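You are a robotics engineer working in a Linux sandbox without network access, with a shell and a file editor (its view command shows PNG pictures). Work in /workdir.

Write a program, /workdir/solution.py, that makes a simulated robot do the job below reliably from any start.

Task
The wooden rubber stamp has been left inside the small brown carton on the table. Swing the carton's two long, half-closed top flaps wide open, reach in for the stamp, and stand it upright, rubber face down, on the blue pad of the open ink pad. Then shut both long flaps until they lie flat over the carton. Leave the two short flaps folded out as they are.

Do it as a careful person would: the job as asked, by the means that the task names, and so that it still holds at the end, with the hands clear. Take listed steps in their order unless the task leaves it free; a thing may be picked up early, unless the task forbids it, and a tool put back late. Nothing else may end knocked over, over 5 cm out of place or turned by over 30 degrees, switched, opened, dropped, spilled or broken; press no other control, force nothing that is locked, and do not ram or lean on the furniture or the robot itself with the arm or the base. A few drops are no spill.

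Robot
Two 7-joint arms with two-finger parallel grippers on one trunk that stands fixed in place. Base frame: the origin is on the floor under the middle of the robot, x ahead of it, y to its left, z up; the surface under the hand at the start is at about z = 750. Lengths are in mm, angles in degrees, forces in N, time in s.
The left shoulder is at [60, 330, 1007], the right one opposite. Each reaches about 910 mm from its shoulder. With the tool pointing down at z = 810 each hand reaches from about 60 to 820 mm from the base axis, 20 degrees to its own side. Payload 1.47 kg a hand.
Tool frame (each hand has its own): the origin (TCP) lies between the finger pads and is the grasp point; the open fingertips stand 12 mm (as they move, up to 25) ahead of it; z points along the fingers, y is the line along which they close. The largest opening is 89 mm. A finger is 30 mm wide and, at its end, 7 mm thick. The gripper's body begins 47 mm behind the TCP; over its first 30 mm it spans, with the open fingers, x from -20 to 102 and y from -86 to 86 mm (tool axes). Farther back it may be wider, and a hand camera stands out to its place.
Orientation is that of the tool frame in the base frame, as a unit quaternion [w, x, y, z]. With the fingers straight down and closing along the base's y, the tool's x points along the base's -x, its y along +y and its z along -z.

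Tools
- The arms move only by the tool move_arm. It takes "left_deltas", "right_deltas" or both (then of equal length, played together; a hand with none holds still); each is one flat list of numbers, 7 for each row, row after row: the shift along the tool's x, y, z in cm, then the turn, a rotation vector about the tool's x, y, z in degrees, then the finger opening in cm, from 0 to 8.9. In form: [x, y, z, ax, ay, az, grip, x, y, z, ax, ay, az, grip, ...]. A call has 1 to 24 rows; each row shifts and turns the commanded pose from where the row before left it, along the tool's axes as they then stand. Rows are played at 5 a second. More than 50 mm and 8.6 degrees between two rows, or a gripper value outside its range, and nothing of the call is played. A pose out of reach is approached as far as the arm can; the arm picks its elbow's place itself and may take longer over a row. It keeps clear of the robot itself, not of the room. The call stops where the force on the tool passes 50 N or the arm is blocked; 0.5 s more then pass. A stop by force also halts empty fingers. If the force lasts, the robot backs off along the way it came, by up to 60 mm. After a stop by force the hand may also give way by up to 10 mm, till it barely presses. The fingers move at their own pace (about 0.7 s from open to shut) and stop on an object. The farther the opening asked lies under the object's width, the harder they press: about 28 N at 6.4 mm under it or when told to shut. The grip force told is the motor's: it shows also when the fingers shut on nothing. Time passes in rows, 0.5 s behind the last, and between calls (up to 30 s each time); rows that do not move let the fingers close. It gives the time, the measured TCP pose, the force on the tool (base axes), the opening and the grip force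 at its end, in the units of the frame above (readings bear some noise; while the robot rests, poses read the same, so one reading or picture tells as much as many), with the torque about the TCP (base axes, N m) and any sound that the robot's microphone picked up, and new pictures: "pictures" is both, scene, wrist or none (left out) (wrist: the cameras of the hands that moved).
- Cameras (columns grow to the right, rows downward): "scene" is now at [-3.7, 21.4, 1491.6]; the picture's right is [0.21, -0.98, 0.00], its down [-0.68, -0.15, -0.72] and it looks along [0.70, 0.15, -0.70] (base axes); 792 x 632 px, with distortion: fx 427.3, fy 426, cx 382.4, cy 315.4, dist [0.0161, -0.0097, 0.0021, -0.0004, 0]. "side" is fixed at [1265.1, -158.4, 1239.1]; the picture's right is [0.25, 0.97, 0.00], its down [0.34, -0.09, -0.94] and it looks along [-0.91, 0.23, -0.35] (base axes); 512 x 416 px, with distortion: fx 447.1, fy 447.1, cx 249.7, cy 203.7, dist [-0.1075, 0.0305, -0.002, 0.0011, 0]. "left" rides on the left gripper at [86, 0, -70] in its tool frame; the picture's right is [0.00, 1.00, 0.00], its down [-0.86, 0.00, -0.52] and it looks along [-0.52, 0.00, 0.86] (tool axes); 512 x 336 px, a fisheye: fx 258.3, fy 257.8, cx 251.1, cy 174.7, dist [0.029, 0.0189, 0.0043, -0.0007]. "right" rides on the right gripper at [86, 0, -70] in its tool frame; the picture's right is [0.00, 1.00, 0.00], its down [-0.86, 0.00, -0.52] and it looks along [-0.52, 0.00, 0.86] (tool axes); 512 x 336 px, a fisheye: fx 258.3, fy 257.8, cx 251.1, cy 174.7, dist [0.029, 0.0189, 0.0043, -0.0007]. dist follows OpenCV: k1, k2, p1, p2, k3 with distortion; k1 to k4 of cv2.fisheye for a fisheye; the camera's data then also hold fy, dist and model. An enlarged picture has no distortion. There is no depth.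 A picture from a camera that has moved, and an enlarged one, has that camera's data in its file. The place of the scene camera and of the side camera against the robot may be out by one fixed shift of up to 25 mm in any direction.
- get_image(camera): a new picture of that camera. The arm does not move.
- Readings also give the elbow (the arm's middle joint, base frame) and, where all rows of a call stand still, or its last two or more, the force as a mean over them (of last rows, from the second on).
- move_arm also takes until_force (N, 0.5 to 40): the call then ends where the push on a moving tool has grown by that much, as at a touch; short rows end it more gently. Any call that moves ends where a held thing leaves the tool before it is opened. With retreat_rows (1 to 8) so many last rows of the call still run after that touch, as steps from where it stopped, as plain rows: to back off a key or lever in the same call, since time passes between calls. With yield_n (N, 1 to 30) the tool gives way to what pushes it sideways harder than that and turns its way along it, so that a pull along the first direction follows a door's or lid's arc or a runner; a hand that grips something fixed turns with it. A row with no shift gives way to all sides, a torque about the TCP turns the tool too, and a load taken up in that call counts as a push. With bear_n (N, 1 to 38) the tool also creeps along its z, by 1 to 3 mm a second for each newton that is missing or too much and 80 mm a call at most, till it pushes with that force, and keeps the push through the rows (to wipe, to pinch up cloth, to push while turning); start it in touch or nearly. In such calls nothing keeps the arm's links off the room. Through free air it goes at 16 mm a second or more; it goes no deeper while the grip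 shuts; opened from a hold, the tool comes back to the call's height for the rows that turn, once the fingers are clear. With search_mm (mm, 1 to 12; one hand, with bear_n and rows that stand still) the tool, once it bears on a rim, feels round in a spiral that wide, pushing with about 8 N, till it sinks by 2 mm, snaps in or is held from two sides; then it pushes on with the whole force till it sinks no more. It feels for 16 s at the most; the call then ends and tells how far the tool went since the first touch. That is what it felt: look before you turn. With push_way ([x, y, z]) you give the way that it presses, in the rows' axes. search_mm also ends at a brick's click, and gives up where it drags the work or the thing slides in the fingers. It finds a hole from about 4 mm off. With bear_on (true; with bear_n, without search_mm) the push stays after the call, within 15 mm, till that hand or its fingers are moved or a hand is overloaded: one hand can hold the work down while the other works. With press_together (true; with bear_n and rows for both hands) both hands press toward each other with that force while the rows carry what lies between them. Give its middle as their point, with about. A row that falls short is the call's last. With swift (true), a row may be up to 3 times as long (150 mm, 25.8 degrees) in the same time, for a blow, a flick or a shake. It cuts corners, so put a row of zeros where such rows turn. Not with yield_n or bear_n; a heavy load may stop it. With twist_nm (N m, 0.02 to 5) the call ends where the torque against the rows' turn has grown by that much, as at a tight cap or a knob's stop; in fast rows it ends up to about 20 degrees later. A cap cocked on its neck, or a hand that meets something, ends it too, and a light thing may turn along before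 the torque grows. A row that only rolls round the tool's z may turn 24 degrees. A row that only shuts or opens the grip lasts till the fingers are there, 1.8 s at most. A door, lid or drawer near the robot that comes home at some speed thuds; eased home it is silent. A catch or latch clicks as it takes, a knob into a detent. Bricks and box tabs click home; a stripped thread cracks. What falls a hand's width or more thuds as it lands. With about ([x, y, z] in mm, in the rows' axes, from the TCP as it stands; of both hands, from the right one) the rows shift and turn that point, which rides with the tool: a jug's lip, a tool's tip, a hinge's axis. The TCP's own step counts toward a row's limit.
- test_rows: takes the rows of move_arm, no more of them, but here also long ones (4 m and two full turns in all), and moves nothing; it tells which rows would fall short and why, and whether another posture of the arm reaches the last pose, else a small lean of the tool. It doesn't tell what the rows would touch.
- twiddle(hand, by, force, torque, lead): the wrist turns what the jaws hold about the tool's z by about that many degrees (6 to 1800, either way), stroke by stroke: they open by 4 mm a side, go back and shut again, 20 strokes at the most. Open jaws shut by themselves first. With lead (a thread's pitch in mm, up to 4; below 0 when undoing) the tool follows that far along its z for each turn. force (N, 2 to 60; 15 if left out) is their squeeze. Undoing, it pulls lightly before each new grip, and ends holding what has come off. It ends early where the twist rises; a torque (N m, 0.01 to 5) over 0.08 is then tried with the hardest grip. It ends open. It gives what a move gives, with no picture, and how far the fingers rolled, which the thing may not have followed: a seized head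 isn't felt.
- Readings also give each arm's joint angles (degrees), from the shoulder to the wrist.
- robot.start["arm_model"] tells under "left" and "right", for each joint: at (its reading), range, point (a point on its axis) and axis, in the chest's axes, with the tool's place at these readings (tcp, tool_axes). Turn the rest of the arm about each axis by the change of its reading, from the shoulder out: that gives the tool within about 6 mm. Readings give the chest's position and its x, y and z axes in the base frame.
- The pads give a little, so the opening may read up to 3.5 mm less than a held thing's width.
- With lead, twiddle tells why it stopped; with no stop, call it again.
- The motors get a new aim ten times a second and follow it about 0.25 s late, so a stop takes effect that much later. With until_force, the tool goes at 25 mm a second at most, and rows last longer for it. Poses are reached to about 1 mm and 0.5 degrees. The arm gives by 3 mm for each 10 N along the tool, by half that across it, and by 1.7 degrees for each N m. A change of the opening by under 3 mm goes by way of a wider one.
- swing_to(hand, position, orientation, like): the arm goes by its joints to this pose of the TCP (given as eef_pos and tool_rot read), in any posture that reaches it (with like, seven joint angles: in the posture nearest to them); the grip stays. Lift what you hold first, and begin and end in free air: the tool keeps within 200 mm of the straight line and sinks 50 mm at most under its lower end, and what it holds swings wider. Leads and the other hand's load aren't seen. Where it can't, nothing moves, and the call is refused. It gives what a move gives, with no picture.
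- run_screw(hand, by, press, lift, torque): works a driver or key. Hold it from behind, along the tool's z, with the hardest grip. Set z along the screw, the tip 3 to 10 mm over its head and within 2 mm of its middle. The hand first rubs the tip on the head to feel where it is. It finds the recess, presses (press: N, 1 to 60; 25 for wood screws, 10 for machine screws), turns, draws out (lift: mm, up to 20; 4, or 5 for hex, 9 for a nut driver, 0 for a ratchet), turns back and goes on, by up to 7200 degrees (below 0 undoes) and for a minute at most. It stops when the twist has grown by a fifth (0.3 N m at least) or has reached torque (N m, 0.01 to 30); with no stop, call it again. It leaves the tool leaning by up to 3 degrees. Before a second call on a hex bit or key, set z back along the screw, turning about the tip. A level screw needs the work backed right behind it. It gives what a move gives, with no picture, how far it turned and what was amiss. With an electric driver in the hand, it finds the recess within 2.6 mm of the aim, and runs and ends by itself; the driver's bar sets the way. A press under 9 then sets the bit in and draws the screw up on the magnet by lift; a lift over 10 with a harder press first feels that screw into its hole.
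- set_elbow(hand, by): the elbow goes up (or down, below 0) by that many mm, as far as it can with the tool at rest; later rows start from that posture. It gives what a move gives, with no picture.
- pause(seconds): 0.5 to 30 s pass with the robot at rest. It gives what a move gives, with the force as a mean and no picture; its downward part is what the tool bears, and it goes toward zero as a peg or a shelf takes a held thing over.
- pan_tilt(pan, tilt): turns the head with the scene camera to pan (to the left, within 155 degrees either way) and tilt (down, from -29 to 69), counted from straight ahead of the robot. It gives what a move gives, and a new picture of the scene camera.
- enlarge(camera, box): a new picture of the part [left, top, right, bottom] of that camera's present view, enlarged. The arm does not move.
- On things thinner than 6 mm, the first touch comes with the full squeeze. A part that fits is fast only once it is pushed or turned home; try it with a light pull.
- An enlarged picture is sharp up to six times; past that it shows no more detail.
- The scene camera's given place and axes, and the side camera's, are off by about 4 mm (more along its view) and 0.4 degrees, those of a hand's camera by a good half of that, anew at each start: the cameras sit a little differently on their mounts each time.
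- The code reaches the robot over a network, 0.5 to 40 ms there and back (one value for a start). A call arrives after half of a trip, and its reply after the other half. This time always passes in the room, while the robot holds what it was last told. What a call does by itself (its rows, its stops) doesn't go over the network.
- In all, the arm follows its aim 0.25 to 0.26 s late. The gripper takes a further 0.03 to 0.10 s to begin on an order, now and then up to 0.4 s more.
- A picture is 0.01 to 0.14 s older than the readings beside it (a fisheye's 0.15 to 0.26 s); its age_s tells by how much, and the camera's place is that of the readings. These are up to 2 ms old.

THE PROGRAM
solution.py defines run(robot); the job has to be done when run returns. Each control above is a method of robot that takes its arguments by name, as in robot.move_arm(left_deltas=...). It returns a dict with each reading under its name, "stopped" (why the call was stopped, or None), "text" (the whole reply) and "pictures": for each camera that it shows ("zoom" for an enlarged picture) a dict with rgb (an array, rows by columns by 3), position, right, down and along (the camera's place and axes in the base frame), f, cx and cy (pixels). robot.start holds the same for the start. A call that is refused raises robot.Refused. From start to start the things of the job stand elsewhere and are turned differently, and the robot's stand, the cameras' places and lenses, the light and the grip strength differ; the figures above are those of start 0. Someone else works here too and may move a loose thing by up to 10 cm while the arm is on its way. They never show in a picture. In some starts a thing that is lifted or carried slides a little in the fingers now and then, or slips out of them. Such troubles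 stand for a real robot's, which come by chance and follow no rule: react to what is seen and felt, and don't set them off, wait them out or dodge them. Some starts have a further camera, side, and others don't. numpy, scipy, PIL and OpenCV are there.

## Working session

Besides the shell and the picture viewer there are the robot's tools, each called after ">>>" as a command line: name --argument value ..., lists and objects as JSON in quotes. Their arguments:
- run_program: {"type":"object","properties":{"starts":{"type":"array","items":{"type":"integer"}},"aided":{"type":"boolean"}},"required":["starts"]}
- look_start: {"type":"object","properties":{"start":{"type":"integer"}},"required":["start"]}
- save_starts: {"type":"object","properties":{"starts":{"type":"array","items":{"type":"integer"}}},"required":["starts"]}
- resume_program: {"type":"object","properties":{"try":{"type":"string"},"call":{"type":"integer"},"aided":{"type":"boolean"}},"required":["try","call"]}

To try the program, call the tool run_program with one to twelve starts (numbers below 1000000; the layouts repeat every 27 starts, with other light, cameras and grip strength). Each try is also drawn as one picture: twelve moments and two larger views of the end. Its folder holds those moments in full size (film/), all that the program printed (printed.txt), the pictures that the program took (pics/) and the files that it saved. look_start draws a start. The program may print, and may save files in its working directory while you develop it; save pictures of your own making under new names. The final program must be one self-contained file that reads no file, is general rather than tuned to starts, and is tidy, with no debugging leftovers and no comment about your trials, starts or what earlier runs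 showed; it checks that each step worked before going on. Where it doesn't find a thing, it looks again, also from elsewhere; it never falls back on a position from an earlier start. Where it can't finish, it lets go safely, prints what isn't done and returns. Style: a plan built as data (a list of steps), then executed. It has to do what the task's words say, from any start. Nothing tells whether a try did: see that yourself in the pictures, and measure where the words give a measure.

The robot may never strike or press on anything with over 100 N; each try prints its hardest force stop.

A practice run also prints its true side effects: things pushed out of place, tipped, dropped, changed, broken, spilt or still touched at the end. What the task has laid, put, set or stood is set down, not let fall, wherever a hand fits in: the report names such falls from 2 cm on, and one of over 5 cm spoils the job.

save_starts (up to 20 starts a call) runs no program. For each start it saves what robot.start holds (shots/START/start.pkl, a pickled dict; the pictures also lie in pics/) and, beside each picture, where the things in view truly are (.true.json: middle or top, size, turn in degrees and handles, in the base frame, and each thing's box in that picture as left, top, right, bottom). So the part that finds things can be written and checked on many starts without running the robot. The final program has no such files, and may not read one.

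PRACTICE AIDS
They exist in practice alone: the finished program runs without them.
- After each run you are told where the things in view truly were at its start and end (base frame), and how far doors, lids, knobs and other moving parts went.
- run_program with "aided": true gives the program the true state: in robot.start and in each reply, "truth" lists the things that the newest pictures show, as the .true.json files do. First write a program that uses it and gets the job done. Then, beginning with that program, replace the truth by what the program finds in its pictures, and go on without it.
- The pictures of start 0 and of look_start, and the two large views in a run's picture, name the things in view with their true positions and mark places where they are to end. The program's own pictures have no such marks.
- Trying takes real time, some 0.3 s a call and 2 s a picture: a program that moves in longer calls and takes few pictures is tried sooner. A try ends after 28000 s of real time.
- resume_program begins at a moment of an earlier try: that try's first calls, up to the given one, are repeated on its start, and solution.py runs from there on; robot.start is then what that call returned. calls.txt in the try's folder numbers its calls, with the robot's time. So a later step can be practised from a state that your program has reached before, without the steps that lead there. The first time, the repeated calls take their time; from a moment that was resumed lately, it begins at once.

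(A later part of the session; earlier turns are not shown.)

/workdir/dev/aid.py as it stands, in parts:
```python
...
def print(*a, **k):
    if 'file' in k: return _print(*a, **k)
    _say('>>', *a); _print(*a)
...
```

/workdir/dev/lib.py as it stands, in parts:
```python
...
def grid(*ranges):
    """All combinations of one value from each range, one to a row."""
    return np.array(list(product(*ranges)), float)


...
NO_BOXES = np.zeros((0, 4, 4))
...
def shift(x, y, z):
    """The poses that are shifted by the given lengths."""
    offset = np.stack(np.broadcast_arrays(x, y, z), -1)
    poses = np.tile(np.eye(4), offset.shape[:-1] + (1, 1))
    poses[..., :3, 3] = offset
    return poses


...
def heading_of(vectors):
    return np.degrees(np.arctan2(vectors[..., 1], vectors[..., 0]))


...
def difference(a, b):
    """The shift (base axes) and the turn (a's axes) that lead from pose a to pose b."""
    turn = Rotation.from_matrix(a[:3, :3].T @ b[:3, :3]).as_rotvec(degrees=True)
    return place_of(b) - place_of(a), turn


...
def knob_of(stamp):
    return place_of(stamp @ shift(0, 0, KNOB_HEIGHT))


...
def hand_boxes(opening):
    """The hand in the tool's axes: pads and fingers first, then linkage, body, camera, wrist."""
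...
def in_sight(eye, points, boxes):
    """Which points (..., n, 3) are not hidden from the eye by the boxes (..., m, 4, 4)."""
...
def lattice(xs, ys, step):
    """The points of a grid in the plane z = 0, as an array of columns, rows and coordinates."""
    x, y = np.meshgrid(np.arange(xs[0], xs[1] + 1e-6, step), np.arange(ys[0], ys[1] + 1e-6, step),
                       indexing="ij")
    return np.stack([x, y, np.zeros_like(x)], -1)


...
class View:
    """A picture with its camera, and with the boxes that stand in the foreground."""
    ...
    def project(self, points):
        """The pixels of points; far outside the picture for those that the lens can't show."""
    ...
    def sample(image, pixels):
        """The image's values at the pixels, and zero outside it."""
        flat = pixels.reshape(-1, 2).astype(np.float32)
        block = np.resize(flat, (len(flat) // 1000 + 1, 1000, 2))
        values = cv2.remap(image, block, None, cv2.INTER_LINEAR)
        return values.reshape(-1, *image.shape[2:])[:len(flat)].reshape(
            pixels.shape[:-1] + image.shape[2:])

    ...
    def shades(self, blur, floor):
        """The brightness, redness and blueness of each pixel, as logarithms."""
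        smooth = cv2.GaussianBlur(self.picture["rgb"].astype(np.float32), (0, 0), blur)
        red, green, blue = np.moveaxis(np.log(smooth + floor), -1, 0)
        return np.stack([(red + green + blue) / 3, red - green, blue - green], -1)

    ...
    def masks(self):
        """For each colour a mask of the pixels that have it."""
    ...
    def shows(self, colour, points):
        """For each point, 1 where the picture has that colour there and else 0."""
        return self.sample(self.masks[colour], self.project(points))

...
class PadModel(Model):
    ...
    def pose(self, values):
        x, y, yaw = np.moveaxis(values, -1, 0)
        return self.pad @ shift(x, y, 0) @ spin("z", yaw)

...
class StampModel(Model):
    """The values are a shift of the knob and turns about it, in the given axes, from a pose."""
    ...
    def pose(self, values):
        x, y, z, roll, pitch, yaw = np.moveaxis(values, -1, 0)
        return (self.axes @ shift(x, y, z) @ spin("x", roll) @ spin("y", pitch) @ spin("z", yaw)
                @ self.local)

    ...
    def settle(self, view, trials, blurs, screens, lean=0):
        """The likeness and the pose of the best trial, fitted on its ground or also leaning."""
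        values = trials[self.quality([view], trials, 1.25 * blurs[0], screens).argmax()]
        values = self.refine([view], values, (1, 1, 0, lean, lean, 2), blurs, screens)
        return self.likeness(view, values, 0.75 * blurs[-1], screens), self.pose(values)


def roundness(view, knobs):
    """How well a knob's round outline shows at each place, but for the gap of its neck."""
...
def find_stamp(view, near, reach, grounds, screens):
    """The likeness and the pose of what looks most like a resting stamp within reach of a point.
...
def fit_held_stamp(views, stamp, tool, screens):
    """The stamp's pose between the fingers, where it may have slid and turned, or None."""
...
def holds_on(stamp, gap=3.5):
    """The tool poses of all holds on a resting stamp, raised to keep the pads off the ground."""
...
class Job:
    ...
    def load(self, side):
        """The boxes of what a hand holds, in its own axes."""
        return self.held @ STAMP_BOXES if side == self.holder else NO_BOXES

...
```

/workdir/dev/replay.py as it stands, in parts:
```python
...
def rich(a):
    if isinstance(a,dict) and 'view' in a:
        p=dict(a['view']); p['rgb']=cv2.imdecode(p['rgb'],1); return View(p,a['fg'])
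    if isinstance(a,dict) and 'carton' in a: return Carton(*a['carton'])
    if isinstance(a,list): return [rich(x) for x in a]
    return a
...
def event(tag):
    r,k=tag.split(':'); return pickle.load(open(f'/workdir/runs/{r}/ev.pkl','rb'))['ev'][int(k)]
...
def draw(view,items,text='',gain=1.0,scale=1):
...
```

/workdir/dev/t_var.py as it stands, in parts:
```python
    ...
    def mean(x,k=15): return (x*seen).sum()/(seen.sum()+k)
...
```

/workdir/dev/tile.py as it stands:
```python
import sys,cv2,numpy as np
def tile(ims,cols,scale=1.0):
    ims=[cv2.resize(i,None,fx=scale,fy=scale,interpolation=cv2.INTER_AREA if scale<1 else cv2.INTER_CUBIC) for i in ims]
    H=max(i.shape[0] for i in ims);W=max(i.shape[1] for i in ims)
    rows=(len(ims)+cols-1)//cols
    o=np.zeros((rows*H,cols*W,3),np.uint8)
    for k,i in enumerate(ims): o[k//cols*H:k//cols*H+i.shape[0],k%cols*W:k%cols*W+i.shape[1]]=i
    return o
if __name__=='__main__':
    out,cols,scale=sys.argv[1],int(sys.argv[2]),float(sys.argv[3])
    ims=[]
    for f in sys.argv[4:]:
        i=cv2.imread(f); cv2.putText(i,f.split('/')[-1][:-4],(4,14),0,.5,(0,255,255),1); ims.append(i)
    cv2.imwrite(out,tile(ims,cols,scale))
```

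```bash
cd /workdir; cat dev/replay.py; ls dev; ls -la runs/*/ev.pkl | awk '{s+=$5} END {print NR, s/1e6}'; df -h /workdir | tail -1
```

```text
import sys,pickle,glob,time
sys.path.insert(0,'/workdir/dev')
import lib
from lib import *
from tile import tile
np.set_printoptions(precision=1,suppress=True,linewidth=200)
def rich(a):
    if isinstance(a,dict) and 'view' in a:
        p=dict(a['view']); p['rgb']=cv2.imdecode(p['rgb'],1); return View(p,a['fg'])
    if isinstance(a,dict) and 'carton' in a: return Carton(*a['carton'])
    if isinstance(a,list): return [rich(x) for x in a]
    return a
def events(fn,pattern='*'):
    for f in sorted(glob.glob(f'/workdir/runs/{pattern}/ev.pkl')):
        for k,e in enumerate(pickle.load(open(f,'rb'))['ev']):
            if e['fn']==fn: yield f.split('/')[-2]+':%d'%k,e
def event(tag):
    r,k=tag.split(':'); return pickle.load(open(f'/workdir/runs/{r}/ev.pkl','rb'))['ev'][int(k)]
def perr(r,t):
    return min((difference(t,r@spin('z',a)) for a in (0,180)),key=lambda e:np.linalg.norm(e[1]))
def draw(view,items,text='',gain=1.0,scale=1):
    im=(view.picture['rgb'][...,::-1]*gain).clip(0,255).astype(np.uint8).copy()
    im[view.unhidden==0]=(im[view.unhidden==0]*0.7+(60,0,0)).astype(np.uint8)
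    im=cv2.resize(im,None,fx=scale,fy=scale,interpolation=cv2.INTER_CUBIC)
    for model,values,col,screens in items:
        p=view.project(model.strokes(values,view.eye))[::2][model.visible(view,values,screens)]
        for u in (p+.5)*scale-.5: cv2.circle(im,tuple(int(x) for x in u.round()),1,col,-1)
    cv2.putText(im,text,(4,14),0,.5,(0,255,255),1); return im
aid.py
build.py
cand0.pkl
cand1.pkl
col.py
digest.py
e1.py
e10.py
e11.py
e2.py
e3.py
e4.py
e5.py
e6.py
e7.py
e8.py
e9.py
ed.py
explib.py
geo.py
inject.py
kin.py
lg.sh
lib.py
lib_old.py
m0.png
m1.png
m2.png
maps.pkl
mkset.py
mock.py
mont.py
rep.py
replay.py
sheet.py
src
src_025
src_029
src_030
src_033
summ.py
t.png
t2.png
t_c.py
t_cand.py
t_carry.py
t_carve.py
t_dbg.py
t_dim.py
t_disc.py
t_drag.py
t_ev.py
t_ev2.py
t_feas.py
t_feas2.py
t_find.py
t_fit.py
t_flap.py
t_h2.py
t_held.py
t_lie.py
t_lie2.py
t_map.py
t_map2.py
t_maps.py
t_mem.py
t_neg.py
t_one.py
t_pad.py
t_padmove.py
t_plan.py
t_prof.py
t_prof2.py
t_prop.py
t_prop2.py
t_prop3.py
t_prop4.py
t_prop5.py
t_prop6.py
t_push.py
t_q.py
t_rad.py
t_routes.py
t_routes2.py
t_scan.py
t_scan2.py
t_show.py
t_stack.py
t_start.py
t_sum.py
t_track.py
t_var.py
tile.py
115 1695.34
/dev/vda        252G  4.0G   78G   5% /
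```

```bash
cd /workdir; export OMP_NUM_THREADS=1 OPENBLAS_NUM_THREADS=1; cat dev/tile.py; cat > dev/t_miss.py <<'EOF'
from replay import *
ims=[]
for tag in sys.argv[1:]:
    e=event(tag); view,near,reach,grounds,screens=rich(e['args']); t=e['truth']
    m=StampModel(t); z=np.zeros(6)
    q,p=m.settle(view,grid(range(-4,5,2),range(-4,5,2),[0],[0],[0],[0]),(0.9,0.6),screens)
    k=knob_of(p)
    px=view.project(k[None]); sh=view.shades(1.0,4); s=view.sample(sh,px)[0]
    print(tag,'truth q %.2f'%q,'round %.2f'%roundness(view,k[None])[0],'cloth at knob',view.shows('cloth',k[None]),'hue',heading_of(s[1:]),'str %.2f'%np.linalg.norm(s[1:]), 'cloth hue',np.median(heading_of(sh[...,1:])[view.masks['cloth']>0]))
    im=draw(view,[],tag); ims.append(im); im=im.copy(); im[view.masks['cloth']>0]=(255,255,255); ims.append(im)
cv2.imwrite('/tmp/t.png',np.hstack([cv2.resize(i,(400,400)) for i in ims]))
EOF
cd dev; python3 t_miss.py 034_start300012:12 034_start300012:15
```

```text
import sys,cv2,numpy as np
def tile(ims,cols,scale=1.0):
    ims=[cv2.resize(i,None,fx=scale,fy=scale,interpolation=cv2.INTER_AREA if scale<1 else cv2.INTER_CUBIC) for i in ims]
    H=max(i.shape[0] for i in ims);W=max(i.shape[1] for i in ims)
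    rows=(len(ims)+cols-1)//cols
    o=np.zeros((rows*H,cols*W,3),np.uint8)
    for k,i in enumerate(ims): o[k//cols*H:k//cols*H+i.shape[0],k%cols*W:k%cols*W+i.shape[1]]=i
    return o
if __name__=='__main__':
    out,cols,scale=sys.argv[1],int(sys.argv[2]),float(sys.argv[3])
    ims=[]
    for f in sys.argv[4:]:
        i=cv2.imread(f); cv2.putText(i,f.split('/')[-1][:-4],(4,14),0,.5,(0,255,255),1); ims.append(i)
    cv2.imwrite(out,tile(ims,cols,scale))
034_start300012:12 truth q 0.29 round 0.51 cloth at knob [0.] hue -56.429726 str 0.40 cloth hue 14.500715
034_start300012:15 truth q 0.39 round 0.55 cloth at knob [0.] hue -54.261063 str 0.43 cloth hue 14.451576
```

View /tmp/t.png

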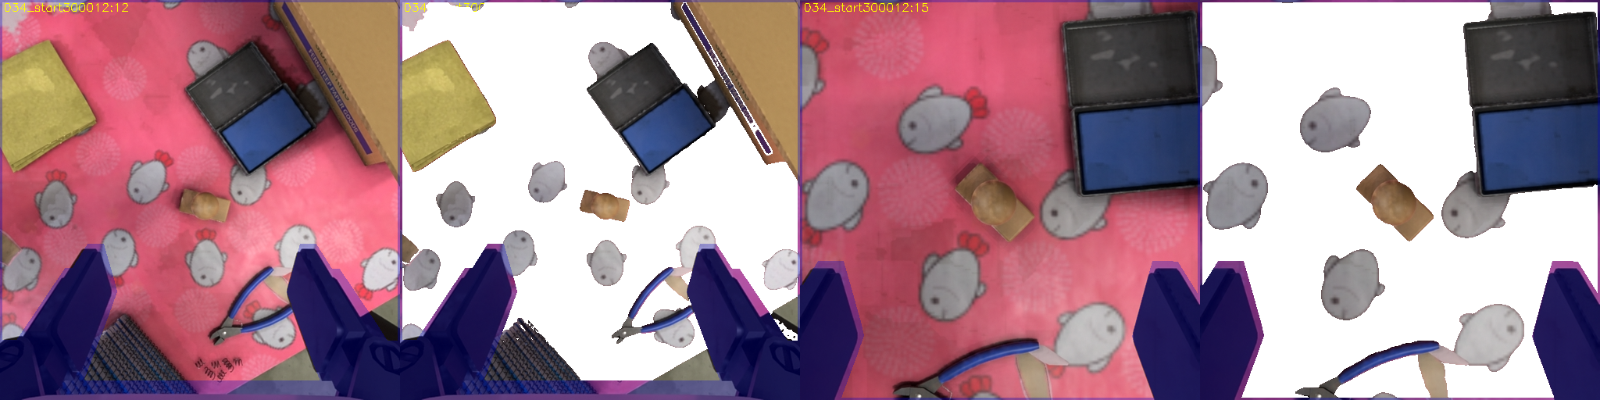

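```bash
cd /workdir/dev; export OMP_NUM_THREADS=1 OPENBLAS_NUM_THREADS=1; cat > mkfind.py <<'EOF'
from replay import *
import os
os.makedirs('/workdir/dev/findset',exist_ok=True)
n=0
for f in sorted(glob.glob('/workdir/runs/*/ev.pkl')):
    r=f.split('/')[-2]
    if r<'017': continue
    try: ev=pickle.load(open(f,'rb'))['ev']
    except Exception as x: print(r,x); continue
    for k,e in enumerate(ev):
        if e['fn']=='find_stamp' and len(e['args'])==5:
            pickle.dump(e,open(f'/workdir/dev/findset/{r}_{k:03d}.pkl','wb')); n+=1
print(n)
EOF
python3 mkfind.py; cat t_find.py | head -40; cat > t_col.py <<'EOF'
from replay import *
R=[]
for f in sorted(glob.glob('findset/*.pkl')):
    e=pickle.load(open(f,'rb')); t=e['truth']
    if t is None or e['raw']['rubber stamp']['n']!=e['n']: continue
    view,near,reach,grounds,screens=rich(e['args'])
    if not isinstance(view,View): continue
    k=knob_of(t)
    if np.abs(k-near)[:2].max()>reach or not in_sight(view.eye,k[None],screens)[0]: continue
    pts=k+lattice((-8,8),(-8,8),4).reshape(-1,3)@view.pose[:3,:3].T
    px=view.project(pts)
    if view.sample(view.unhidden,px).min()<1: continue
    s=view.sample(view.shades(1.0,4),px).mean(0)
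    R.append((heading_of(s[1:]),np.linalg.norm(s[1:]),view.shows('brown',pts).mean(),np.exp(s[0]),f))
a=np.array([r[:4] for r in R]); print(len(a)); np.set_printoptions(precision=2); print(np.percentile(a,[0,1,5,50,95,99,100],axis=0))
for r in sorted(R,key=lambda r:r[2])[:12]: print(np.round(r[:4],2),r[4])
EOF
python3 t_col.py
```

```text
1124
from replay import *
S=pickle.load(open('set.pkl','rb')); k=int(sys.argv[1]); rng=np.random.default_rng(k)
for o in S[k::2]:
    a=rich(o['args']); v=a[0]; t=o['truth']; t0=time.time()
    if o['r']>20: q,p=find_stamp(*a); kind='find' if o['vis']>.8 and o['inr'] else 'absent' if o['vis']<.1 else 'part'
    else:
        if o['vis']<.5: continue
        q,p=track_stamp(v,moved(t,(*rng.uniform(-4,4,2),0)),a[4]); kind='track'
        d=rng.uniform(0,360); q2,p2=track_stamp(v,moved(t,rng.uniform(25,50)*spin('z',d)[:3,0]),a[4]); print('lost',o['tag'],q2,np.linalg.norm(knob_of(p2)-knob_of(t)),0,0,0)
    print(kind,o['tag'],q,*((np.linalg.norm(knob_of(p)-knob_of(t)),np.linalg.norm(perr(p,t)[1])) if p is not None else (999,999)),int(o['up']),time.time()-t0,flush=True)
557
[[-64.47   0.33   0.75  27.87]
 [-63.6    0.36   0.95  47.09]
 [-60.42   0.39   0.97  64.52]
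 [-56.59   0.49   1.   105.32]
 [-48.35   0.6    1.   154.44]
 [-45.2    0.66   1.   171.9 ]
 [-36.35   0.83   1.   181.34]]
[-36.35   0.49   0.75  68.74] findset/023_start14_018.pkl
[-40.35   0.5    0.76  68.46] findset/023_start3_016.pkl
[-42.56   0.49   0.78  71.14] findset/023_start14_022.pkl
[-39.73   0.48   0.79  76.78] findset/023_start14_014.pkl
[-48.14   0.33   0.91 106.76] findset/023_start14_037.pkl
[-51.5    0.43   0.94  81.73] findset/022_start10_012.pkl
[-50.35   0.45   0.95 112.24] findset/030_start9_015.pkl
[-53.65   0.43   0.96 111.58] findset/030_start9_034.pkl
[-53.46   0.41   0.96 122.58] findset/030_start9_043.pkl
[-60.54   0.41   0.96 176.83] findset/032_start43_029.pkl
[-46.02   0.63   0.96  71.29] findset/017_start0_037.pkl
[-39.57   0.69   0.96  47.43] findset/017_start0_038.pkl
```

```bash
cd /workdir; sed -n '/== stand the stamp/,/== shut/p' runs/032_start36/log.txt | grep -v "track_\|fit_" | head -42 | cut -c1-150; grep -c swing_to runs/033_start540009/calls.txt; cat dev/t_routes2.py; wc -l dev/mock.py
```

```text
== stand the stamp on the ink pad
  56 74s move_ r [ 524 -294 1096] h2 t33 w88.9 F0.5 J [  8 -26  -6 133   8  41   1] e1294 
  58 77s move_ l [567 -23 966] h-30 t31 w88.9 F0.9 J [ 15  12  21 116 -16  22  17] e1284 
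  find_stamp 7 err [-2.2  0.1  0. ] [0.  0.  0.5] q0.39 2.5s
  61 97s move_ l [595 -41 965] h0 t30 w88.9 F1.2 J [ 31  21   9  99 -34  42  62] e1264 
  62 98s move_ l [595 -41 966] h0 t30 w47.6 F1.5 J [ 31  21   9  99 -34  42  62] e1264 
  66 104s move_ l [594 -40 859] h0 t30 w47.6 F0.8 J [ 34  29   4 104 -44  30  73] e1236 
  68 107s move_ l [595 -42 816] h0 t30 w47.6 F1.0 J [ 36  34   2 103 -47  26  78] e1220  knob[ 1.4 -1.3  7.2] ax[ 50.  -0. -87.] tilt 0
  69 108s move_ l [595 -42 816] h0 t29 w31.0 F0.7 J [ 35  34   2 103 -47  25  77] e1217  knob[ 1.4 -0.3  7.5] ax[ 50.   1. -87.] tilt 1
  70 111s move_ l [595 -42 966] h0 t30 w31.0 F0.7 J [ 32  21   9  99 -34  42  62] e1264  knob[0.8 0.6 6.4] ax[ 50.  10. -86.] tilt 5
  72 113s move_ l [556 271 966] h-45 t29 w31.0 F0.5 J [  8  -6  -7 132  34  37 -68] e1303  knob[0.4 0.2 6.8] ax[ 46.  11. -88.] tilt 5
  73 118s move_ l [558 270 861] h-45 t29 w31.0 F0.6 J [  9   6  -6 135  53  25 -88] e1292  knob[1.1 0.4 6.7] ax[ 52.  11. -84.] tilt 5
  75 121s move_ l [557 271 828] h-45 t30 w31.0 F0.8 J [  8  11  -4 135  64  22 -99] e1284  knob[0.6 0.4 6.4] ax[ 48.  10. -87.] tilt 6
  76 123s move_ l [558 272 814] h-45 t30 w30.1 F0.6 J [   8   13   -3  134   68   22 -103] e1282 stopped in row 7 (left hand): the force on the tool c
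  77 124s move_ l [558 271 814] h-45 t30 w51.9 F0.6 J [   8   13   -3  134   68   22 -103] e1282  knob[-0.6 -6.2  9.2] ax[ 51.  -0. -86.] tilt 0
  78 127s move_ l [556 272 966] h-45 t30 w51.9 F0.9 J [  7  -6  -7 132  35  38 -70] e1304 
  80 129s move_ l [528 288 965] h-30 t31 w51.9 F0.5 J [  5 -14  -3 143  30  27 -52] e1305 
  81 130s move_ l [528 288 965] h-30 t31 w88.9 F0.7 J [  5 -14  -3 143  30  27 -52] e1305 
  find_stamp 12 err [-2.4  1.5  0. ] [0. 0. 0.] q0.30 1.8s
  84 133s move_ l [530 293 965] h-29 t31 w88.9 F0.7 J [  5 -14  -3 143  31  27 -53] e1305 
  find_stamp 13 err [-1.9  1.5  0. ] [0. 0. 0.] q0.38 1.2s
  87 137s move_ l [739 130 953] h-30 t18 w88.9 F0.6 J [ 14  35   2  76   5  50 -18] e1217 
  90 142s move_ l [563 278 960] h-95 t50 w88.9 F0.3 J [ -31   19   20  105   42   79 -124] e1265 
  91 143s move_ l [563 278 960] h-95 t50 w47.4 F0.6 J [ -31   19   20  105   42   80 -124] e1267 
  93 148s move_ l [564 278 854] h-96 t49 w47.4 F1.1 J [ -29   29   19  108   41   68 -131] e1239 
  95 151s move_ l [565 279 810] h-96 t49 w47.4 F0.9 J [ -29   34   19  108   41   64 -134] e1223  knob[ 1.5 -0.8  8.4] ax[ 76.  -0. -65.] tilt 0
  96 152s move_ l [565 280 811] h-96 t50 w30.8 F0.7 J [ -29   34   19  108   41   65 -134] e1223  knob[1.6 0.1 7.6] ax[ 77.   0. -64.] tilt 0
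  97 155s move_ l [564 278 960] h-96 t49 w30.8 F1.4 J [ -31   19   20  104   41   79 -123] e1271  knob[ 2.2 -0.1  8. ] ax[ 76.  -0. -65.] tilt 0
  98 157s move_ l [ 427  169 1092] h-95 t49 w0.1 F0.6 J [ -28  -19   21  125   54   90 -114] e1300 stopped in row 9 (left hand): the held thing left t
  99 160s swing l [ 497  300 1109] h0 t30 w0.1 F0.7 J [ 10 -31  -4 134  -7  46   9] e1286  heard: thud
  101 164s move_ l [717 247 918] h-77 t50 w0.1 F0.1 J [  16   43  -36   81   76   81 -117] e1191 
>> stand the stamp on the ink pad: the stamp has slipped out
  103 167s move_ l [685 267 955] h-30 t31 w0.1 F0.3 J [ 52  25 -56 108  57  41 -65] e1260 
  104 168s move_ l [685 267 955] h-30 t31 w88.4 F0.5 J [ 52  25 -56 108  57  41 -65] e1263 
  find_stamp 18 err [1105.3 -801.1  751.1] [  -3.5 -130.9   47. ] q0.21 2.1s
  107 172s move_ l [ 730  248 1017] h0 t19 w88.4 F0.6 J [ 51  42 -66  79  43  64 -14] e1209 
  find_stamp 19 err [1151.8 -809.6  715.1] [ 12.5 110.2   4.9] q0.20 2.1s
  109 178s move_ l [ 451  301 1086] h0 t19 w88.4 F0.4 J [ 125   47 -139  130   37   72  -26] e1236 
  110 181s swing l [ 497  300 1108] h0 t30 w88.4 F0.8 J [ 10 -31  -4 134  -7  46   9] e1284 
  112 183s move_ l [565 272 968] h0 t19 w88.4 F0.6 J [ 11  -5  -4 129  -4  37  10] e1303 
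  find_stamp 20 err [ 838.8 -760.9  751.1] [107.7  -3.1 -43.5] q0.17 1.5s
  115 187s move_ l [ 526  275 1086] h0 t30 w88.4 F0.6 J [ 10 -24  -2 133  -8  41  13] e1294 
3
import sys,pickle,time
sys.path.insert(0,'/workdir/dev')
import lib,lib_old
from lib import *
M=pickle.load(open('dev/maps.pkl','rb'))
def desc(t):
    a=t[:3,2]; b=[6*np.sqrt(strain(1,x[None],True)-strain(1,x[None]))[0] for x in (t,moved(t,150*UP))]
    return 'h%d t%d%s B%.0f'%(heading_of(t[:3,0]+a),np.degrees(np.arccos(-a[2])),'' if t[2,0]>=0 else 'b',np.nan_to_num(max(b)))
for s in list(map(int,sys.argv[2:])) or sorted(M):
  for var in sys.argv[1].split(','):
    L=lib_old if var=='old' else lib
    carton,pad=Carton(*M[s]['carton'][:3],167,167),M[s]['pad']; hm=L.HeightMap(); hm.tops,hm.bare=M[s]['new']
    if var=='fat': hm.tops=ndimage.grey_dilation(hm.tops,3)
    dx,dy=carton.x-650,carton.y+90
    stacks=np.array([box((368+dx,531+dx),(390+dy,515+dy),(750,912)),box((649+dx,800+dx),(520+dy,630+dy),(750,951))])
    flat=L.HeightMap(); flat.tops=np.zeros_like(flat.tops); lib.AMPLE=99; far=lib.Room(stacks,flat)
    def free(tool,way):
        lib.AMPLE=99; r=far.clearance(subdivide([tool,*way],10,5),hand_boxes(48)).min(); lib.AMPLE=25.; return '%.0f'%r
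    lib.AMPLE=25.
    room=L.Room(np.concatenate([carton.boxes,[pad@PAD_CASE]]),hm)
    t=time.time(); route=L.Route(pad,hm.free_spots(carton,pad),room); stamp=carton.frame@shift(0,0,4)@spin("z",-90); out=[]
    for k in range(4):
        side,tool,way=route.take(stamp); out.append('take %s %s w%d %s'%(HANDS[side][0],desc(tool),np.linalg.norm(way[0,:2,3]-tool[:2,3])>5,free(tool,way)))
        held=np.linalg.inv(tool)@stamp; stamp,way=route.put(side,held); tool=moved(stamp,4*UP)@np.linalg.inv(held)
        out.append('put %s %s w%d %s'%(stamp[:2,3].round().astype(int),desc(tool),np.linalg.norm(way[0,:2,3]-tool[:2,3])>5,free(tool,way)))
        if stamp[2,3]>760 and stamp[2,2]>.9 and within(pad,place_of(stamp)[None],PAD_HALF).all(): break
    print(s,var,'%.0fs'%(time.time()-t),' | '.join(out),flush=True)
209 dev/mock.py
```

```bash
cd /workdir; cat dev/mock.py; cat dev/kin.py | head -70
```

```text
"""kinematic mock: python3 dev/mock.py mode first last   (mode: plain, slip, move)"""
import sys,pickle,glob,time,re,io,contextlib
sys.path.insert(0,'/workdir/dev')
import lib
from lib import *
from col import truth
np.set_printoptions(precision=1,suppress=True,linewidth=200)
MAPS={}
for f in sorted(glob.glob('/workdir/runs/02[4-9]*/ev.pkl')+glob.glob('/workdir/runs/03*/ev.pkl')):
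    MAPS.setdefault(int(re.findall(r'start(\d+)',f)[0])%27,[]).append(f)
_M={}
def maps(f):
    if f not in _M: d=pickle.load(open(f,'rb')); _M[f]=(d['tops'],d['bare'])
    return _M[f]
def desc(t):
    a=t[:3,2]; return '%s h%d t%d'%(t[:3,3].round().astype(int),heading_of(t[:3,0]+a),np.degrees(np.arccos(-a[2].clip(-1,1))))
def gap(a,b):
    if not len(a) or not len(b): return 99.
    ca,cb=carry(a,CORNERS),carry(b,CORNERS)
    i,j=np.nonzero(((ca.min(1)[:,None]<cb.max(1)[None]+1)&(ca.max(1)[:,None]>cb.min(1)[None]-1)).all(-1))
    return separation(a[i],b[j]).min() if len(i) else 99.
class Refused(Exception): pass
class Mock:
    Refused=Refused
    def __init__(s,seed,mode):
        s.rng=r=np.random.default_rng(seed); s.layout=seed%27; s.mode=mode
        s.start=pickle.load(open(f'/workdir/shots/{s.layout}/start.pkl','rb')); T=truth(s.layout)
        c=T['rubber stamp']['centre']; s.carton=Carton(c[0],c[1],0,42,42); p=T['ink padT']; s.pad=shift(*p['top'])@spin('z',p['yaw'])
        s.stamp=s.carton.frame@shift(0,0,4)@spin('z',-90); s.holder=None
        dx,dy=c[0]-650,c[1]+90
        s.stacks=np.array([box((368+dx,525+dx),(390+dy,515+dy),(750,912)),box((649+dx,800+dx),(520+dy,630+dy),(750,951))])
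        r.integers(len(MAPS[s.layout])); s.map=pickle.load(open('/workdir/dev/maps.pkl','rb'))[s.layout]['new']
        a=Arms(s); s.tool={k:a.pose(k) for k in HANDS}; s.width={k:89. for k in HANDS}; s.mounts=Cameras(s,a).mounts
        s.bias=r.normal(0,1.8,2); s.n=0; s.log=[]; s.notes=[]; s.stopped=None
        s.slips=r.integers(1,3) if mode=='slip' else 0; s.move_at=r.integers(15,75) if mode=='move' else 1e9
    def note(s,t): s.notes.append('%d:%s'%(s.n,t)); s.log.append('   !! '+t)
    def noisy(s,pose,k=1.): return moved(pose,(*(s.bias+s.rng.normal(0,1.2*k,2)),0))@np.eye(4)
    def reply(s,**k):
        s.n+=1; d={'stopped':None,'text':''}
        for side,h in HANDS.items():
            x,y,z,w=Rotation.from_matrix(s.tool[side][:3,:3]).as_quat()
            d.update({h+'_tool_rot':[w,x,y,z],h+'_eef_pos':place_of(s.tool[side]),h+'_gripper_width':s.width[side],h+'_joint angles':[*EASY_JOINTS,0],h+'_elbow':[0,0,1300]})
        if s.n>=s.move_at: s.shove()
        return {**d,**k}
    def hands(s): return np.concatenate([s.tool[k]@hand_boxes(s.width[k]) for k in HANDS])
    def shove(s):
        what=s.rng.choice(['pad','pad','stamp','carton'])
        for _ in range(50):
            d=np.append(unit(s.rng.normal(size=2))*s.rng.uniform(30,100),0); turn=spin('z',s.rng.uniform(-25,25))
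            if what=='pad':
                p=moved(s.pad,d)@turn; b=(p@box((-56,56),(-37,110),(-13,2)))[None]
                if gap(b,np.concatenate([s.carton.boxes,s.stacks]))>5 and s.stamp[2,3]<760: s.pad=p; break
            elif what=='stamp' and not s.holder and s.stamp[2,3]<760:
                p=moved(s.stamp,d)@turn
                if within(s.carton.frame,place_of(p)[None],CARTON_HALF).all() and gap(p@STAMP_BOXES,np.concatenate([s.carton.boxes[1:],s.hands()]))>2: s.stamp=p; break
            elif what=='carton' and not s.holder and s.stamp[2,3]<760:
                c=replace(s.carton,x=s.carton.x+d[0],y=s.carton.y+d[1],yaw=s.rng.uniform(-20,20))
                if gap(c.boxes,np.concatenate([s.stacks,s.hands(),[s.pad@box((-56,56),(-37,110),(-13,2))]]))>15:
                    s.stamp=c.frame@np.linalg.inv(s.carton.frame)@s.stamp; s.carton=c; break
        else: return
        s.move_at=1e9; s.log.append('   ** shove %s %s'%(what,d)); s.notes.append('(%d shove %s)'%(s.n,what))
    def drop(s):
        at=middle_of(s.stamp); s.width[s.holder]=0.; s.holder=None; r=s.rng
        inside=within(s.carton.frame,at[None],CARTON_HALF).all()
        for k in range(500):
            post=POSTURES[r.choice(3,p=(.25,.65,.1))]
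            xy=at[:2]+r.normal(0,18+k/4,2); p=shift(*xy,TABLE)
            if within(s.carton.frame,place_of(p)[None],CARTON_HALF).all(): p=moved(p,4*UP)
            st=p@spin('z',r.uniform(0,360))@post; st=moved(st,(place_of(p)-middle_of(st))*(1,1,0))
            if gap(st@STAMP_BOXES,np.concatenate([s.carton.boxes[1:],[s.pad@PAD_CASE],s.stacks,s.hands()]))>0.5: break
        s.stamp=st; s.log.append('   ** drop to %s %s'%(middle_of(st),st[:3,2])); s.notes.append('(%d drop %s)'%(s.n,'in' if p[2,3]>751 else 'out'))
    def contacts(s,side):
        """pushes flaps; returns name and depth of the worst rigid contact"""
        hand=s.tool[side]@hand_boxes(s.width[side]); mine=hand
        if s.holder==side: mine=np.concatenate([hand,s.stamp@STAMP_BOXES])
        worst=[]
        for flap in HANDS:
            slab=lambda a:(s.carton.flap_frame(flap,a)@LONG_FLAP)[None]
            a0=s.carton.angle(flap); g=gap(mine,slab(a0))
            if g<0:
                for da in np.ravel([(k,-k) for k in np.arange(.5,14,.5)]):
                    if 0<=a0+da<=170 and gap(mine,slab(a0+da))>=0:
                        s.carton=s.carton.with_angle(flap,a0+da)
                        if s.width[side]>5 or gap(hand[:4],slab(a0))>=0: s.grazed+=abs(da)
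                        break
                else: worst.append((g,'flap'))
        table=box((0,2000),(-2000,2000),(0,TABLE))[None]
        for name,b in (('body',s.carton.frame@CARTON_BODY),('pad',(s.pad@PAD_CASE)[None]),('stack',s.stacks),('table',table),('hand',s.tool[-side]@hand_boxes(s.width[-side]))):
            worst.append((gap(hand,b),'hand-'+name))
            if s.holder==side: worst.append((gap(s.stamp@STAMP_BOXES[:2],b)+.3,'load-'+name))
        if not s.holder: worst.append((gap(hand,s.stamp@STAMP_BOXES[:2]),'hand-block')); 
        if not s.holder:
            k=carry(np.linalg.inv(hand),knob_of(s.stamp)[None])[:,0]; half=np.linalg.norm(hand[:,:3,:3],axis=1)
            worst.append((np.linalg.norm(((np.abs(k)-1).clip(0)*half),axis=1).min()-KNOB_RADIUS+2,'hand-knob'))
        return min(worst)
    def set_grip(s,side,w):
        if s.holder==side:
            if w<30: return
            s.holder=None; low=carry(s.stamp@STAMP_BOXES[:2],CORNERS)[...,2].min()
            on=within(s.pad,place_of(s.stamp)[None],PAD_HALF).all(); ground=PAD_TOP if on else TABLE+4*within(s.carton.frame,place_of(s.stamp)[None],CARTON_HALF).all()
            if low-ground>4: s.note('FALL %.0f'%(low-ground))
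            post=min(POSTURES,key=lambda p:abs(p[2,2]-s.stamp[2,2]))
            yaw=max(range(0,360),key=lambda a:np.trace((spin('z',a)@post)[:3,:3].T@s.stamp[:3,:3]))
            alt=max(range(0,360),key=lambda a:np.trace((spin('z',a)@post@spin('z',180))[:3,:3].T@s.stamp[:3,:3]))
            st=max((shift(0,0,ground)@spin('z',yaw)@post,shift(0,0,ground)@spin('z',alt)@post@spin('z',180)),key=lambda p:np.trace(p[:3,:3].T@s.stamp[:3,:3]))
            s.stamp=moved(st,(middle_of(s.stamp)-middle_of(st))*(1,1,0))
        elif w<30<s.width[side] and not s.holder:
            k=carry(np.linalg.inv(s.tool[side]),knob_of(s.stamp)[None])[0]
            if abs(k[0])<13 and abs(k[1])<s.width[side]/2 and -12<k[2]<22:
                s.stamp=moved(s.stamp,-k[1]*s.tool[side][:3,1]*(1,1,0)); s.holder=side; s.held=np.linalg.inv(s.tool[side])@s.stamp; s.width[side]=31.; return
        s.width[side]=w
    def rows(s,kw):
        return {side:np.reshape(kw[h+'_deltas'],(-1,7)) for side,h in HANDS.items() if h+'_deltas' in kw}
    def step(s,t,row,k=1):
        o=shift(*row[:3]*10/k); o[:3,:3]=Rotation.from_rotvec(row[3:6]/k,degrees=True).as_matrix(); return t@o
    def reach(s,side,t):
        along=t[:3,2]; arm=place_of(t)-WRIST_BEHIND*along-SHOULDER*(1,side,1); ahead=arm@along
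        return 200<np.hypot(ahead,np.linalg.norm(arm-ahead*along)-WRIST_ASIDE)<640
    def test_rows(s,**kw):
        for side,rows in s.rows(kw).items():
            t=s.tool[side]
            for row in rows:
                t=s.step(t,row)
                if not s.reach(side,t): s.log.append('   short '+desc(t)); return s.reply(text='short')
        return s.reply()
    def move_arm(s,pictures=None,until_force=None,bear_n=None,push_way=None,**kw):
        rows=s.rows(kw); stop=None; s.grazed=0; hit=set()
        for side,rr in rows.items():
            assert len(rr)<=24 and np.linalg.norm(rr[:,:3],axis=1).max()<=5.001 and np.linalg.norm(rr[:,3:6],axis=1).max()<=8.6
        for i in range(len(next(iter(rows.values())))):
            for side,rr in rows.items():
                row=rr[i]; s.set_grip(side,row[6]*10); t0=s.tool[side]; t1=s.step(t0,row)
                if not s.reach(side,t1): s.note('UNREACHED '+desc(t1)); return s.reply()
                if bear_n:
                    s.stamp=moved(s.stamp,(place_of(t1)-place_of(t0))*(1,1,0)); s.tool[side]=t1; continue
                for t in subdivide([t0,t1],5 if min(t0[2,3],t1[2,3])<1000 else 50,8):
                    before=s.tool[side],s.stamp; s.tool[side]=t
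                    if s.holder==side: s.stamp=t@s.held
                    g,name=s.contacts(side)
                    if g<0:
                        if until_force and g<getattr(s,'last_g',0)-.01: stop='force '+name; s.tool[side]=subdivide([before[0],t],.5,8)[0]; s.stamp=s.tool[side]@s.held if s.holder==side else s.stamp
                        if stop:
                            for u in subdivide([before[0],t],.5,8):
                                s.tool[side]=u
                                if s.holder==side: s.stamp=u@s.held
                                g=s.contacts(side)[0]
                                if g<0: break
                            s.last_g=g; break
                        if not until_force and g<-1.5 and name not in hit: hit.add(name); s.note('HIT %s %.0f %s'%(name,g,desc(t)))
                    s.last_g=min(g,0)
                if stop: break
                if s.holder==side and s.slips and s.stamp[2,3]>790 and s.rng.random()<.06: s.slips-=1; s.drop()
            if stop: break
        if s.grazed>4: s.note('graze %.0f'%s.grazed)
        s.log.append(' %d %s %s'%(s.n,' | '.join('%s %s w%.0f'%(HANDS[k][0],desc(s.tool[k]),s.width[k]) for k in rows),stop or ''))
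        return s.reply(stopped=stop)
    def swing_to(s,hand,position,orientation,like):
        side=1 if hand=='left' else -1; w,x,y,z=orientation; t=shift(*position); t[:3,:3]=Rotation.from_quat([x,y,z,w]).as_matrix(); s.tool[side]=t
        if s.holder==side: s.stamp=t@s.held
        s.log.append(' %d swing %s'%(s.n,desc(t))); return s.reply()
    def pic(s,name):
        p=dict(s.start['pictures'][name])
        if name in HANDS.values():
            side=1 if name=='left' else -1; c=s.tool[side]@s.mounts[side]; p.update(position=c[:3,3],right=c[:3,0],down=c[:3,1],along=c[:3,2])
        return p
    def get_image(s,camera): return s.reply(pictures={camera:s.pic(camera)})
    def enlarge(s,camera,box): return s.reply(pictures={'zoom':dict(s.pic(camera),box=box)})
    def pan_tilt(s,pan,tilt): return s.reply(pictures={'scene':s.pic('scene')})
    # ---- vision
    def seen(s,view,points,more=NO_BOXES):
        px=view.project(points); b=view.picture.get('box',(0,0,*view.size))
        hands=[h for h in s.hands() if np.abs(carry(np.linalg.inv(h),view.eye[None])).max()>1.2]
        return (in_sight(view.eye,points,np.concatenate([s.carton.boxes,s.stacks,hands,more]))&(px>b[:2]).all(1)&(px<b[2:]).all(1)).mean()
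    def pad_seen(s,view): return s.seen(view,carry(s.pad,lattice((-48,48),(-28,28),8).reshape(-1,3)+UP),s.stamp@STAMP_BOXES)
    def stamp_seen(s,view): return s.seen(view,carry(s.stamp,np.concatenate([grid((-25,0,25),(-10,10),[12]),grid((-8,8),(-8,8),(50,62))])))
    def install(s):
        def carton(base,flaps,k=1):
            c=s.carton; n=s.bias+s.rng.normal(0,1.5*k,2); c=replace(base,x=c.x+n[0],y=c.y+n[1],yaw=c.yaw+s.rng.normal(0,.4*k))
            for f in flaps: c=c.with_angle(f,float(np.clip(round(s.carton.angle(f)+s.rng.normal(0,1.7)),0,170)))
            return c
        lib.spot_carton=lambda views,c,reach:carton(c,(),3)
        lib.fit_carton=lambda views,c,flaps:carton(c,flaps)
        lib.spot_pad=lambda views,area:s.noisy(s.pad,2) if any(s.pad_seen(v)>.4 for v in views) and all(a<x<b for x,(a,b) in zip(s.pad[:2,3],area)) else None
        lib.fit_pad=lambda view,pad:s.noisy(s.pad)@spin('z',s.rng.normal(0,.8)) if s.pad_seen(view)>.25 and not has_moved(pad,s.pad,14,15) else None
        def find(view,near,reach,grounds,screens):
            if np.abs(knob_of(s.stamp)-near)[:2].max()<reach and s.stamp_seen(view)>.55: return s.rng.uniform(.3,.45),s.noisy(s.stamp,.5)
            return .1,None
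        lib.find_stamp=find
        lib.track_stamp=lambda view,stamp,screens:s.noisy(s.stamp,.4) if s.stamp_seen(view)>.5 and not has_moved(stamp,s.stamp,12,12) else None
        lib.fit_held_stamp=lambda views,stamp,tool,screens:s.noisy(s.stamp,.5) if s.stamp_seen(views[0])>.3 else None
        lib.spot_blobs=lambda view,colour,area,level,size:[np.append(middle_of(s.stamp)[:2]+s.rng.normal(0,8,2),level)] if s.stamp_seen(view)>.5 else []
        def carve(h,*a): h.tops,h.bare=s.map
        lib.HeightMap.carve=carve
        lib.print=lambda t:(s.log.append('>> '+t),t!='Done.' and s.notes.append('%d:%s'%(s.n,t.split(': ',1)[-1])))
    def verdict(s):
        ok=s.stamp[2,2]>.99 and within(s.pad,carry(s.stamp@STAMP_FACE,CORNERS),PAD_HALF).all() and max(s.carton.left,s.carton.right)<6 and not s.holder
        return 'ok' if ok else 'FAIL'
if __name__=='__main__':
    mode=sys.argv[1]; seeds=range(int(sys.argv[2]),int(sys.argv[3])) if len(sys.argv)>3 else [int(sys.argv[2])]
    for seed in seeds:
        m=Mock(seed,mode); m.install(); t=time.time()
        try: lib.run(m)
        except Exception:
            import traceback; m.notes.append('CRASH '+traceback.format_exc()[-400:])
        notes=[]; 
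        for n in m.notes:
            if not notes or n.split(':',1)[-1]!=notes[-1].split(':',1)[-1]: notes.append(n)
        print(mode,seed,'L%d'%m.layout,m.verdict(),m.n,'%.0fs'%(time.time()-t),'; '.join(notes)[:420],flush=True)
        if len(seeds)==1: print('\n'.join(m.log))
import pickle,numpy as np
from scipy.spatial.transform import Rotation as Rot
np.set_printoptions(precision=1,suppress=True)
d=pickle.load(open('shots/0/start.pkl','rb'))
def fk(m,q):
    R=np.eye(3);t=np.zeros(3);pts=[];axs=[]
    for a,p,dq in zip(m['axis'],m['point'],np.array(q)-m['at']):
        a=np.array(a)/np.linalg.norm(a);p=np.array(p)
        pts.append(R@p+t);axs.append(R@a)
        Q=Rot.from_rotvec(a*dq,degrees=True).as_matrix()
        t=t+R@(p-Q@p);R=R@Q
    return R@m['tcp']+t,R@np.array(m['tool_axes']).T,np.array(pts),np.array(axs)
for h in('left','right'):
    m=d['arm_model'][h]
    p,R,pts,axs=fk(m,[0]*7); print(h,p,R,pts,axs,sep='\n')
    for q4 in (0,10,20,25,30,40,60,90,120,150,170,180):
        p,R,pts,axs=fk(m,[0,0,0,q4,0,0,0]); print(q4,round(np.linalg.norm(pts[4]-pts[0]),1),end='; ')
```

```bash
cd /workdir; grep -n -B6 -A3 swing_to runs/033_start540009/calls.txt | sed -n '8,30p' | cut -d- -f2- | tr '\n' ';'; echo; python3 - <<'EOF'
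import json,sys
sys.path.insert(0,'dev')
from lib import *
np.set_printoptions(precision=2,suppress=True)
def cam(f):
    j=json.load(open(f)); p=shift(*j['position']); p[:3,:3]=np.column_stack([j[k] for k in('right','down','along')]); return p
mount=shift(86,0,-70); mount[:3,:3]=np.column_stack([[0,1,0],[-.857,0,-.515],[-.515,0,.857]])
for n in ('097','100','109','131','134','144','151','184'):
    t=cam(f'runs/033_start300012/pics/{n}_zoom.json')@np.linalg.inv(mount); a=t[:3,2]
    print(n,t[:3,3].round(),'x',t[:3,0],'y',t[:3,1],'z',a,'tilt %.0f'%np.degrees(np.arccos(-a[2])))
from PIL import Image
ims=[Image.open(f'runs/033_start300012/pics/{n}_zoom.png').resize((500,500)) for n in ('134','144','151')]
S=Image.new('RGB',(1500,500))
for i,m in enumerate(ims): S.paste(m,(i*500,0))
S.save('/tmp/t.png')
EOF
```

```text
102 175.6 s move_arm;103 177.5 s move_arm;104 178.6 s move_arm;105 181.3 s move_arm;106 184.7 s move_arm;107:107 186.8 s swing_to;108 186.8 s test_rows;109 189.8 s move_arm;110 191.1 s move_arm;
097 [593. -93. 937.] x [ 0.92 -0.36 -0.18] y [-0.36 -0.93  0.  ] z [-0.17  0.06 -0.98] tilt 10
100 [589. -91. 831.] x [ 0.92 -0.35 -0.18] y [-0.35 -0.94  0.  ] z [-0.17  0.06 -0.98] tilt 10
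109 [ 544. -420.  827.] x [ 0.87  0.46 -0.18] y [ 0.47 -0.88  0.  ] z [-0.16 -0.09 -0.98] tilt 10
131 [ 540. -421.  935.] x [0.5  0.51 0.71] y [ 0.71 -0.7   0.  ] z [ 0.5   0.5  -0.71] tilt 45
134 [ 540. -422.  826.] x [0.5  0.51 0.7 ] y [ 0.71 -0.7   0.  ] z [ 0.49  0.5  -0.71] tilt 44
144 [378.  -7. 861.] x [-0.5   0.5  -0.71] y [ 0.71  0.71 -0.  ] z [ 0.5  -0.5  -0.71] tilt 45
151 [632.  94. 951.] x [0.47 0.82 0.33] y [ 0.87 -0.5   0.  ] z [ 0.17  0.28 -0.94] tilt 19
184 [ 599.   77. 1009.] x [0.74 0.43 0.52] y [ 0.5  -0.87  0.01] z [ 0.45  0.25 -0.86] tilt 31
```

View /tmp/t.png

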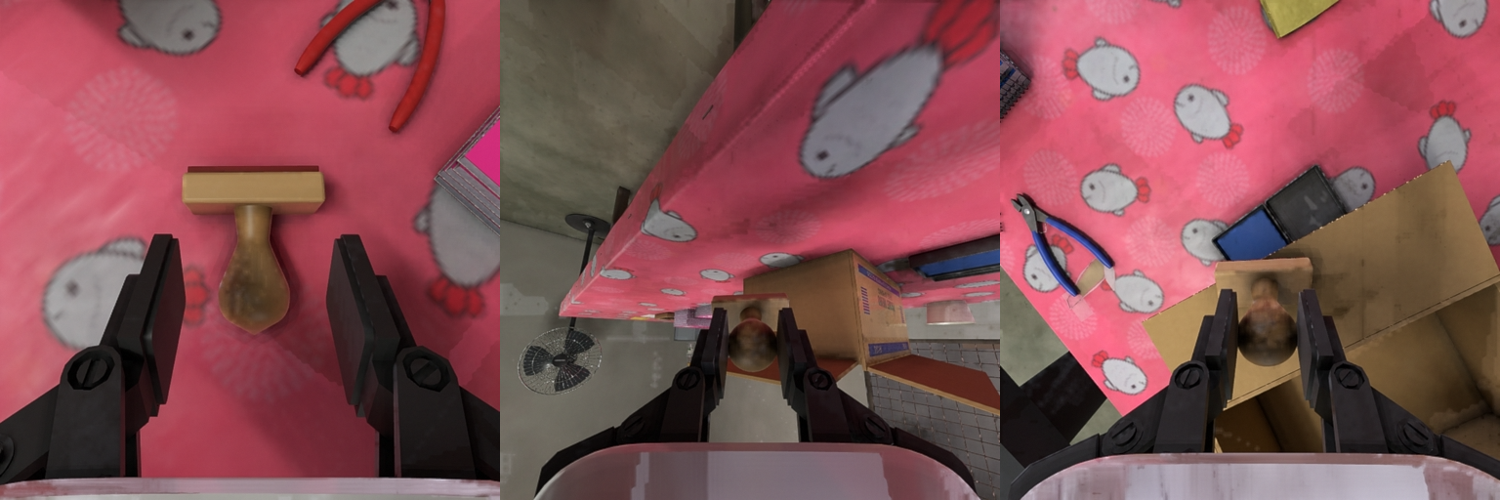

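```bash
cd /workdir; export OMP_NUM_THREADS=1 OPENBLAS_NUM_THREADS=1; sed -n 64,84p runs/033_start837016/calls.txt | tr '\n' ';'; echo; cat > dev/t_144.py <<'EOF'
import json
from replay import *
from PIL import Image
def view(n,w):
    f=f'/workdir/runs/033_start300012/pics/{n}_zoom'; j=json.load(open(f+'.json')); j['rgb']=np.array(Image.open(f+'.png').convert('RGB')); j.setdefault('f',j.get('fx'))
    v=View(j,NO_BOXES); t=v.pose@np.linalg.inv(mount); return View(j,t@hand_boxes(w)),t
mount=shift(86,0,-70); mount[:3,:3]=np.column_stack([[0,1,0],[-.857,0,-.515],[-.515,0,.857]])
v,t=view('134',48); q,s=find_stamp(v,np.array([550,-410,770.]),60,[(shift(0,0,750),np.array([np.inf]*2))],NO_BOXES); print(q,knob_of(s),s[:3,2])
H=holds_on(s,1.0); tool=min(H,key=lambda h:np.linalg.norm(difference(h,t)[1])); held=np.linalg.inv(tool)@s; print('held knob',knob_of(held),held[:3,2]*100)
for n in ('144','151','184'):
    v,t=view(n,31); r=fit_held_stamp([v],t@held,t,NO_BOXES)
    if r is None: print(n,None); continue
    h=np.linalg.inv(t)@r; print(n,knob_of(h),h[:3,2]*100,'face dz',(r-t@held)[:3,3])
EOF
cd dev; python3 t_144.py
```

```text
64 106.6 s move_arm;65 106.6 s get_image;66 106.7 s get_image;67 107.4 s enlarge;68 112.5 s move_arm;69 112.5 s enlarge;70 115.5 s move_arm;71 116.7 s move_arm;72 119.2 s move_arm;73 119.2 s test_rows;74 121.8 s move_arm;75 121.9 s test_rows;76 122.6 s move_arm;77 122.7 s test_rows;78 125.6 s move_arm;79 127.1 s move_arm;80 127.2 s test_rows;81 129.9 s move_arm;82 129.9 s enlarge;83 132.3 s test_rows;84 134.2 s move_arm;
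0.46671385410910177 [ 545.6 -417.5  765.5] [-0.7 -0.7  0. ]
held knob [-7.2  0.  13.3] [-70.7   0.  -70.7]
144 [-5.5  0.  16.5] [-77.5  -5.1 -63. ] face dz [-1.3  5.3 -3.1]
151 [-6.   0.  17.9] [-73.8   8.8 -66.9] face dz [-2.5  5.6 -1.4]
184 [-7.9  0.  16.4] [-74.4   9.6 -66.1] face dz [-1.4  5.4  0.3]
```

```bash
cd /workdir; for f in runs/0{29,3}*/log.txt; do n=$(grep -E "swing [lr] .* w(2[5-9]|3[0-5])\." $f | wc -l); [ $n -gt 0 ] && echo $f $n; done; for f in runs/03[0-2]*/printed.txt; do echo "$(echo $f | cut -d/ -f2): $(sed 's/^stand the stamp on the ink pad: //; s/; the commanded.*//; s/stopped in row [0-9]* (\(.\)[a-z]* hand): the force on.*/touch-\1/; s/stopped in row.*held thing.*/LEFT/; s/the stamp //' $f | cut -c1-30 | tr '\n' '|' | cut -c1-330)"; done
```

```text
runs/030_start13/log.txt 1
runs/030_start15/log.txt 1
runs/030_start20/log.txt 1
runs/030_start5/log.txt 1
runs/030_start9/log.txt 1
runs/031_start22/log.txt 1
runs/031_start3/log.txt 1
runs/031_start5/log.txt 2
runs/031_start9/log.txt 1
runs/032_start43/log.txt 1
030_start1: injected drop|Done.|
030_start1099: Done.|
030_start13: injected drop|has slipped out|the ink pad isn't seen where i|Done.|
030_start15: Done.|
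030_start20: injected drop|Done.|
030_start24: injected drop|Done.|
030_start5: injected drop|isn't seen|isn't seen|Done.|
030_start9: injected drop|has slipped out|LEFT|touch-l|touch-l|has slipped out|has slipped out|has slipped out|has slipped out|has slipped out|Done.|
031_start10: injected drop|the left arm can't reach there|the left arm can't reach there|the left arm can't reach there|the left arm can't reach there|the left arm can't reach there|the left arm can't reach there|LEFT|there was nothing to bear on|there was nothing to bear on|there was nothing to bear on|there was nothing to bear on|Not done:
031_start22: injected drop|isn't seen where it was|isn't seen where it was|isn't seen where it was|no hand has room to get at the|Done.|
031_start3: injected drop|has slipped out|Done.|
031_start5: injected drop|Done.|
031_start7: injected drop|Done.|
031_start9: injected drop|has slipped out|isn't seen|isn't seen|isn't seen|isn't seen where it was|touch-r|isn't seen|the fingers missed the knob|isn't seen where it was|isn't seen where it was|isn't seen|Not done: stand on the ink pad|
032_start10: injected drop|isn't seen where it was|Done.|
032_start18: Done.|
032_start24: Done.|
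032_start36: has slipped out|isn't seen|isn't seen where it was|isn't seen where it was|isn't seen where it was|isn't seen where it was|isn't seen|isn't seen|there was nothing to bear on|isn't seen|there was nothing to bear on|isn't seen|isn't seen|Not done: stand on the ink pad|
032_start43: Done.|
```

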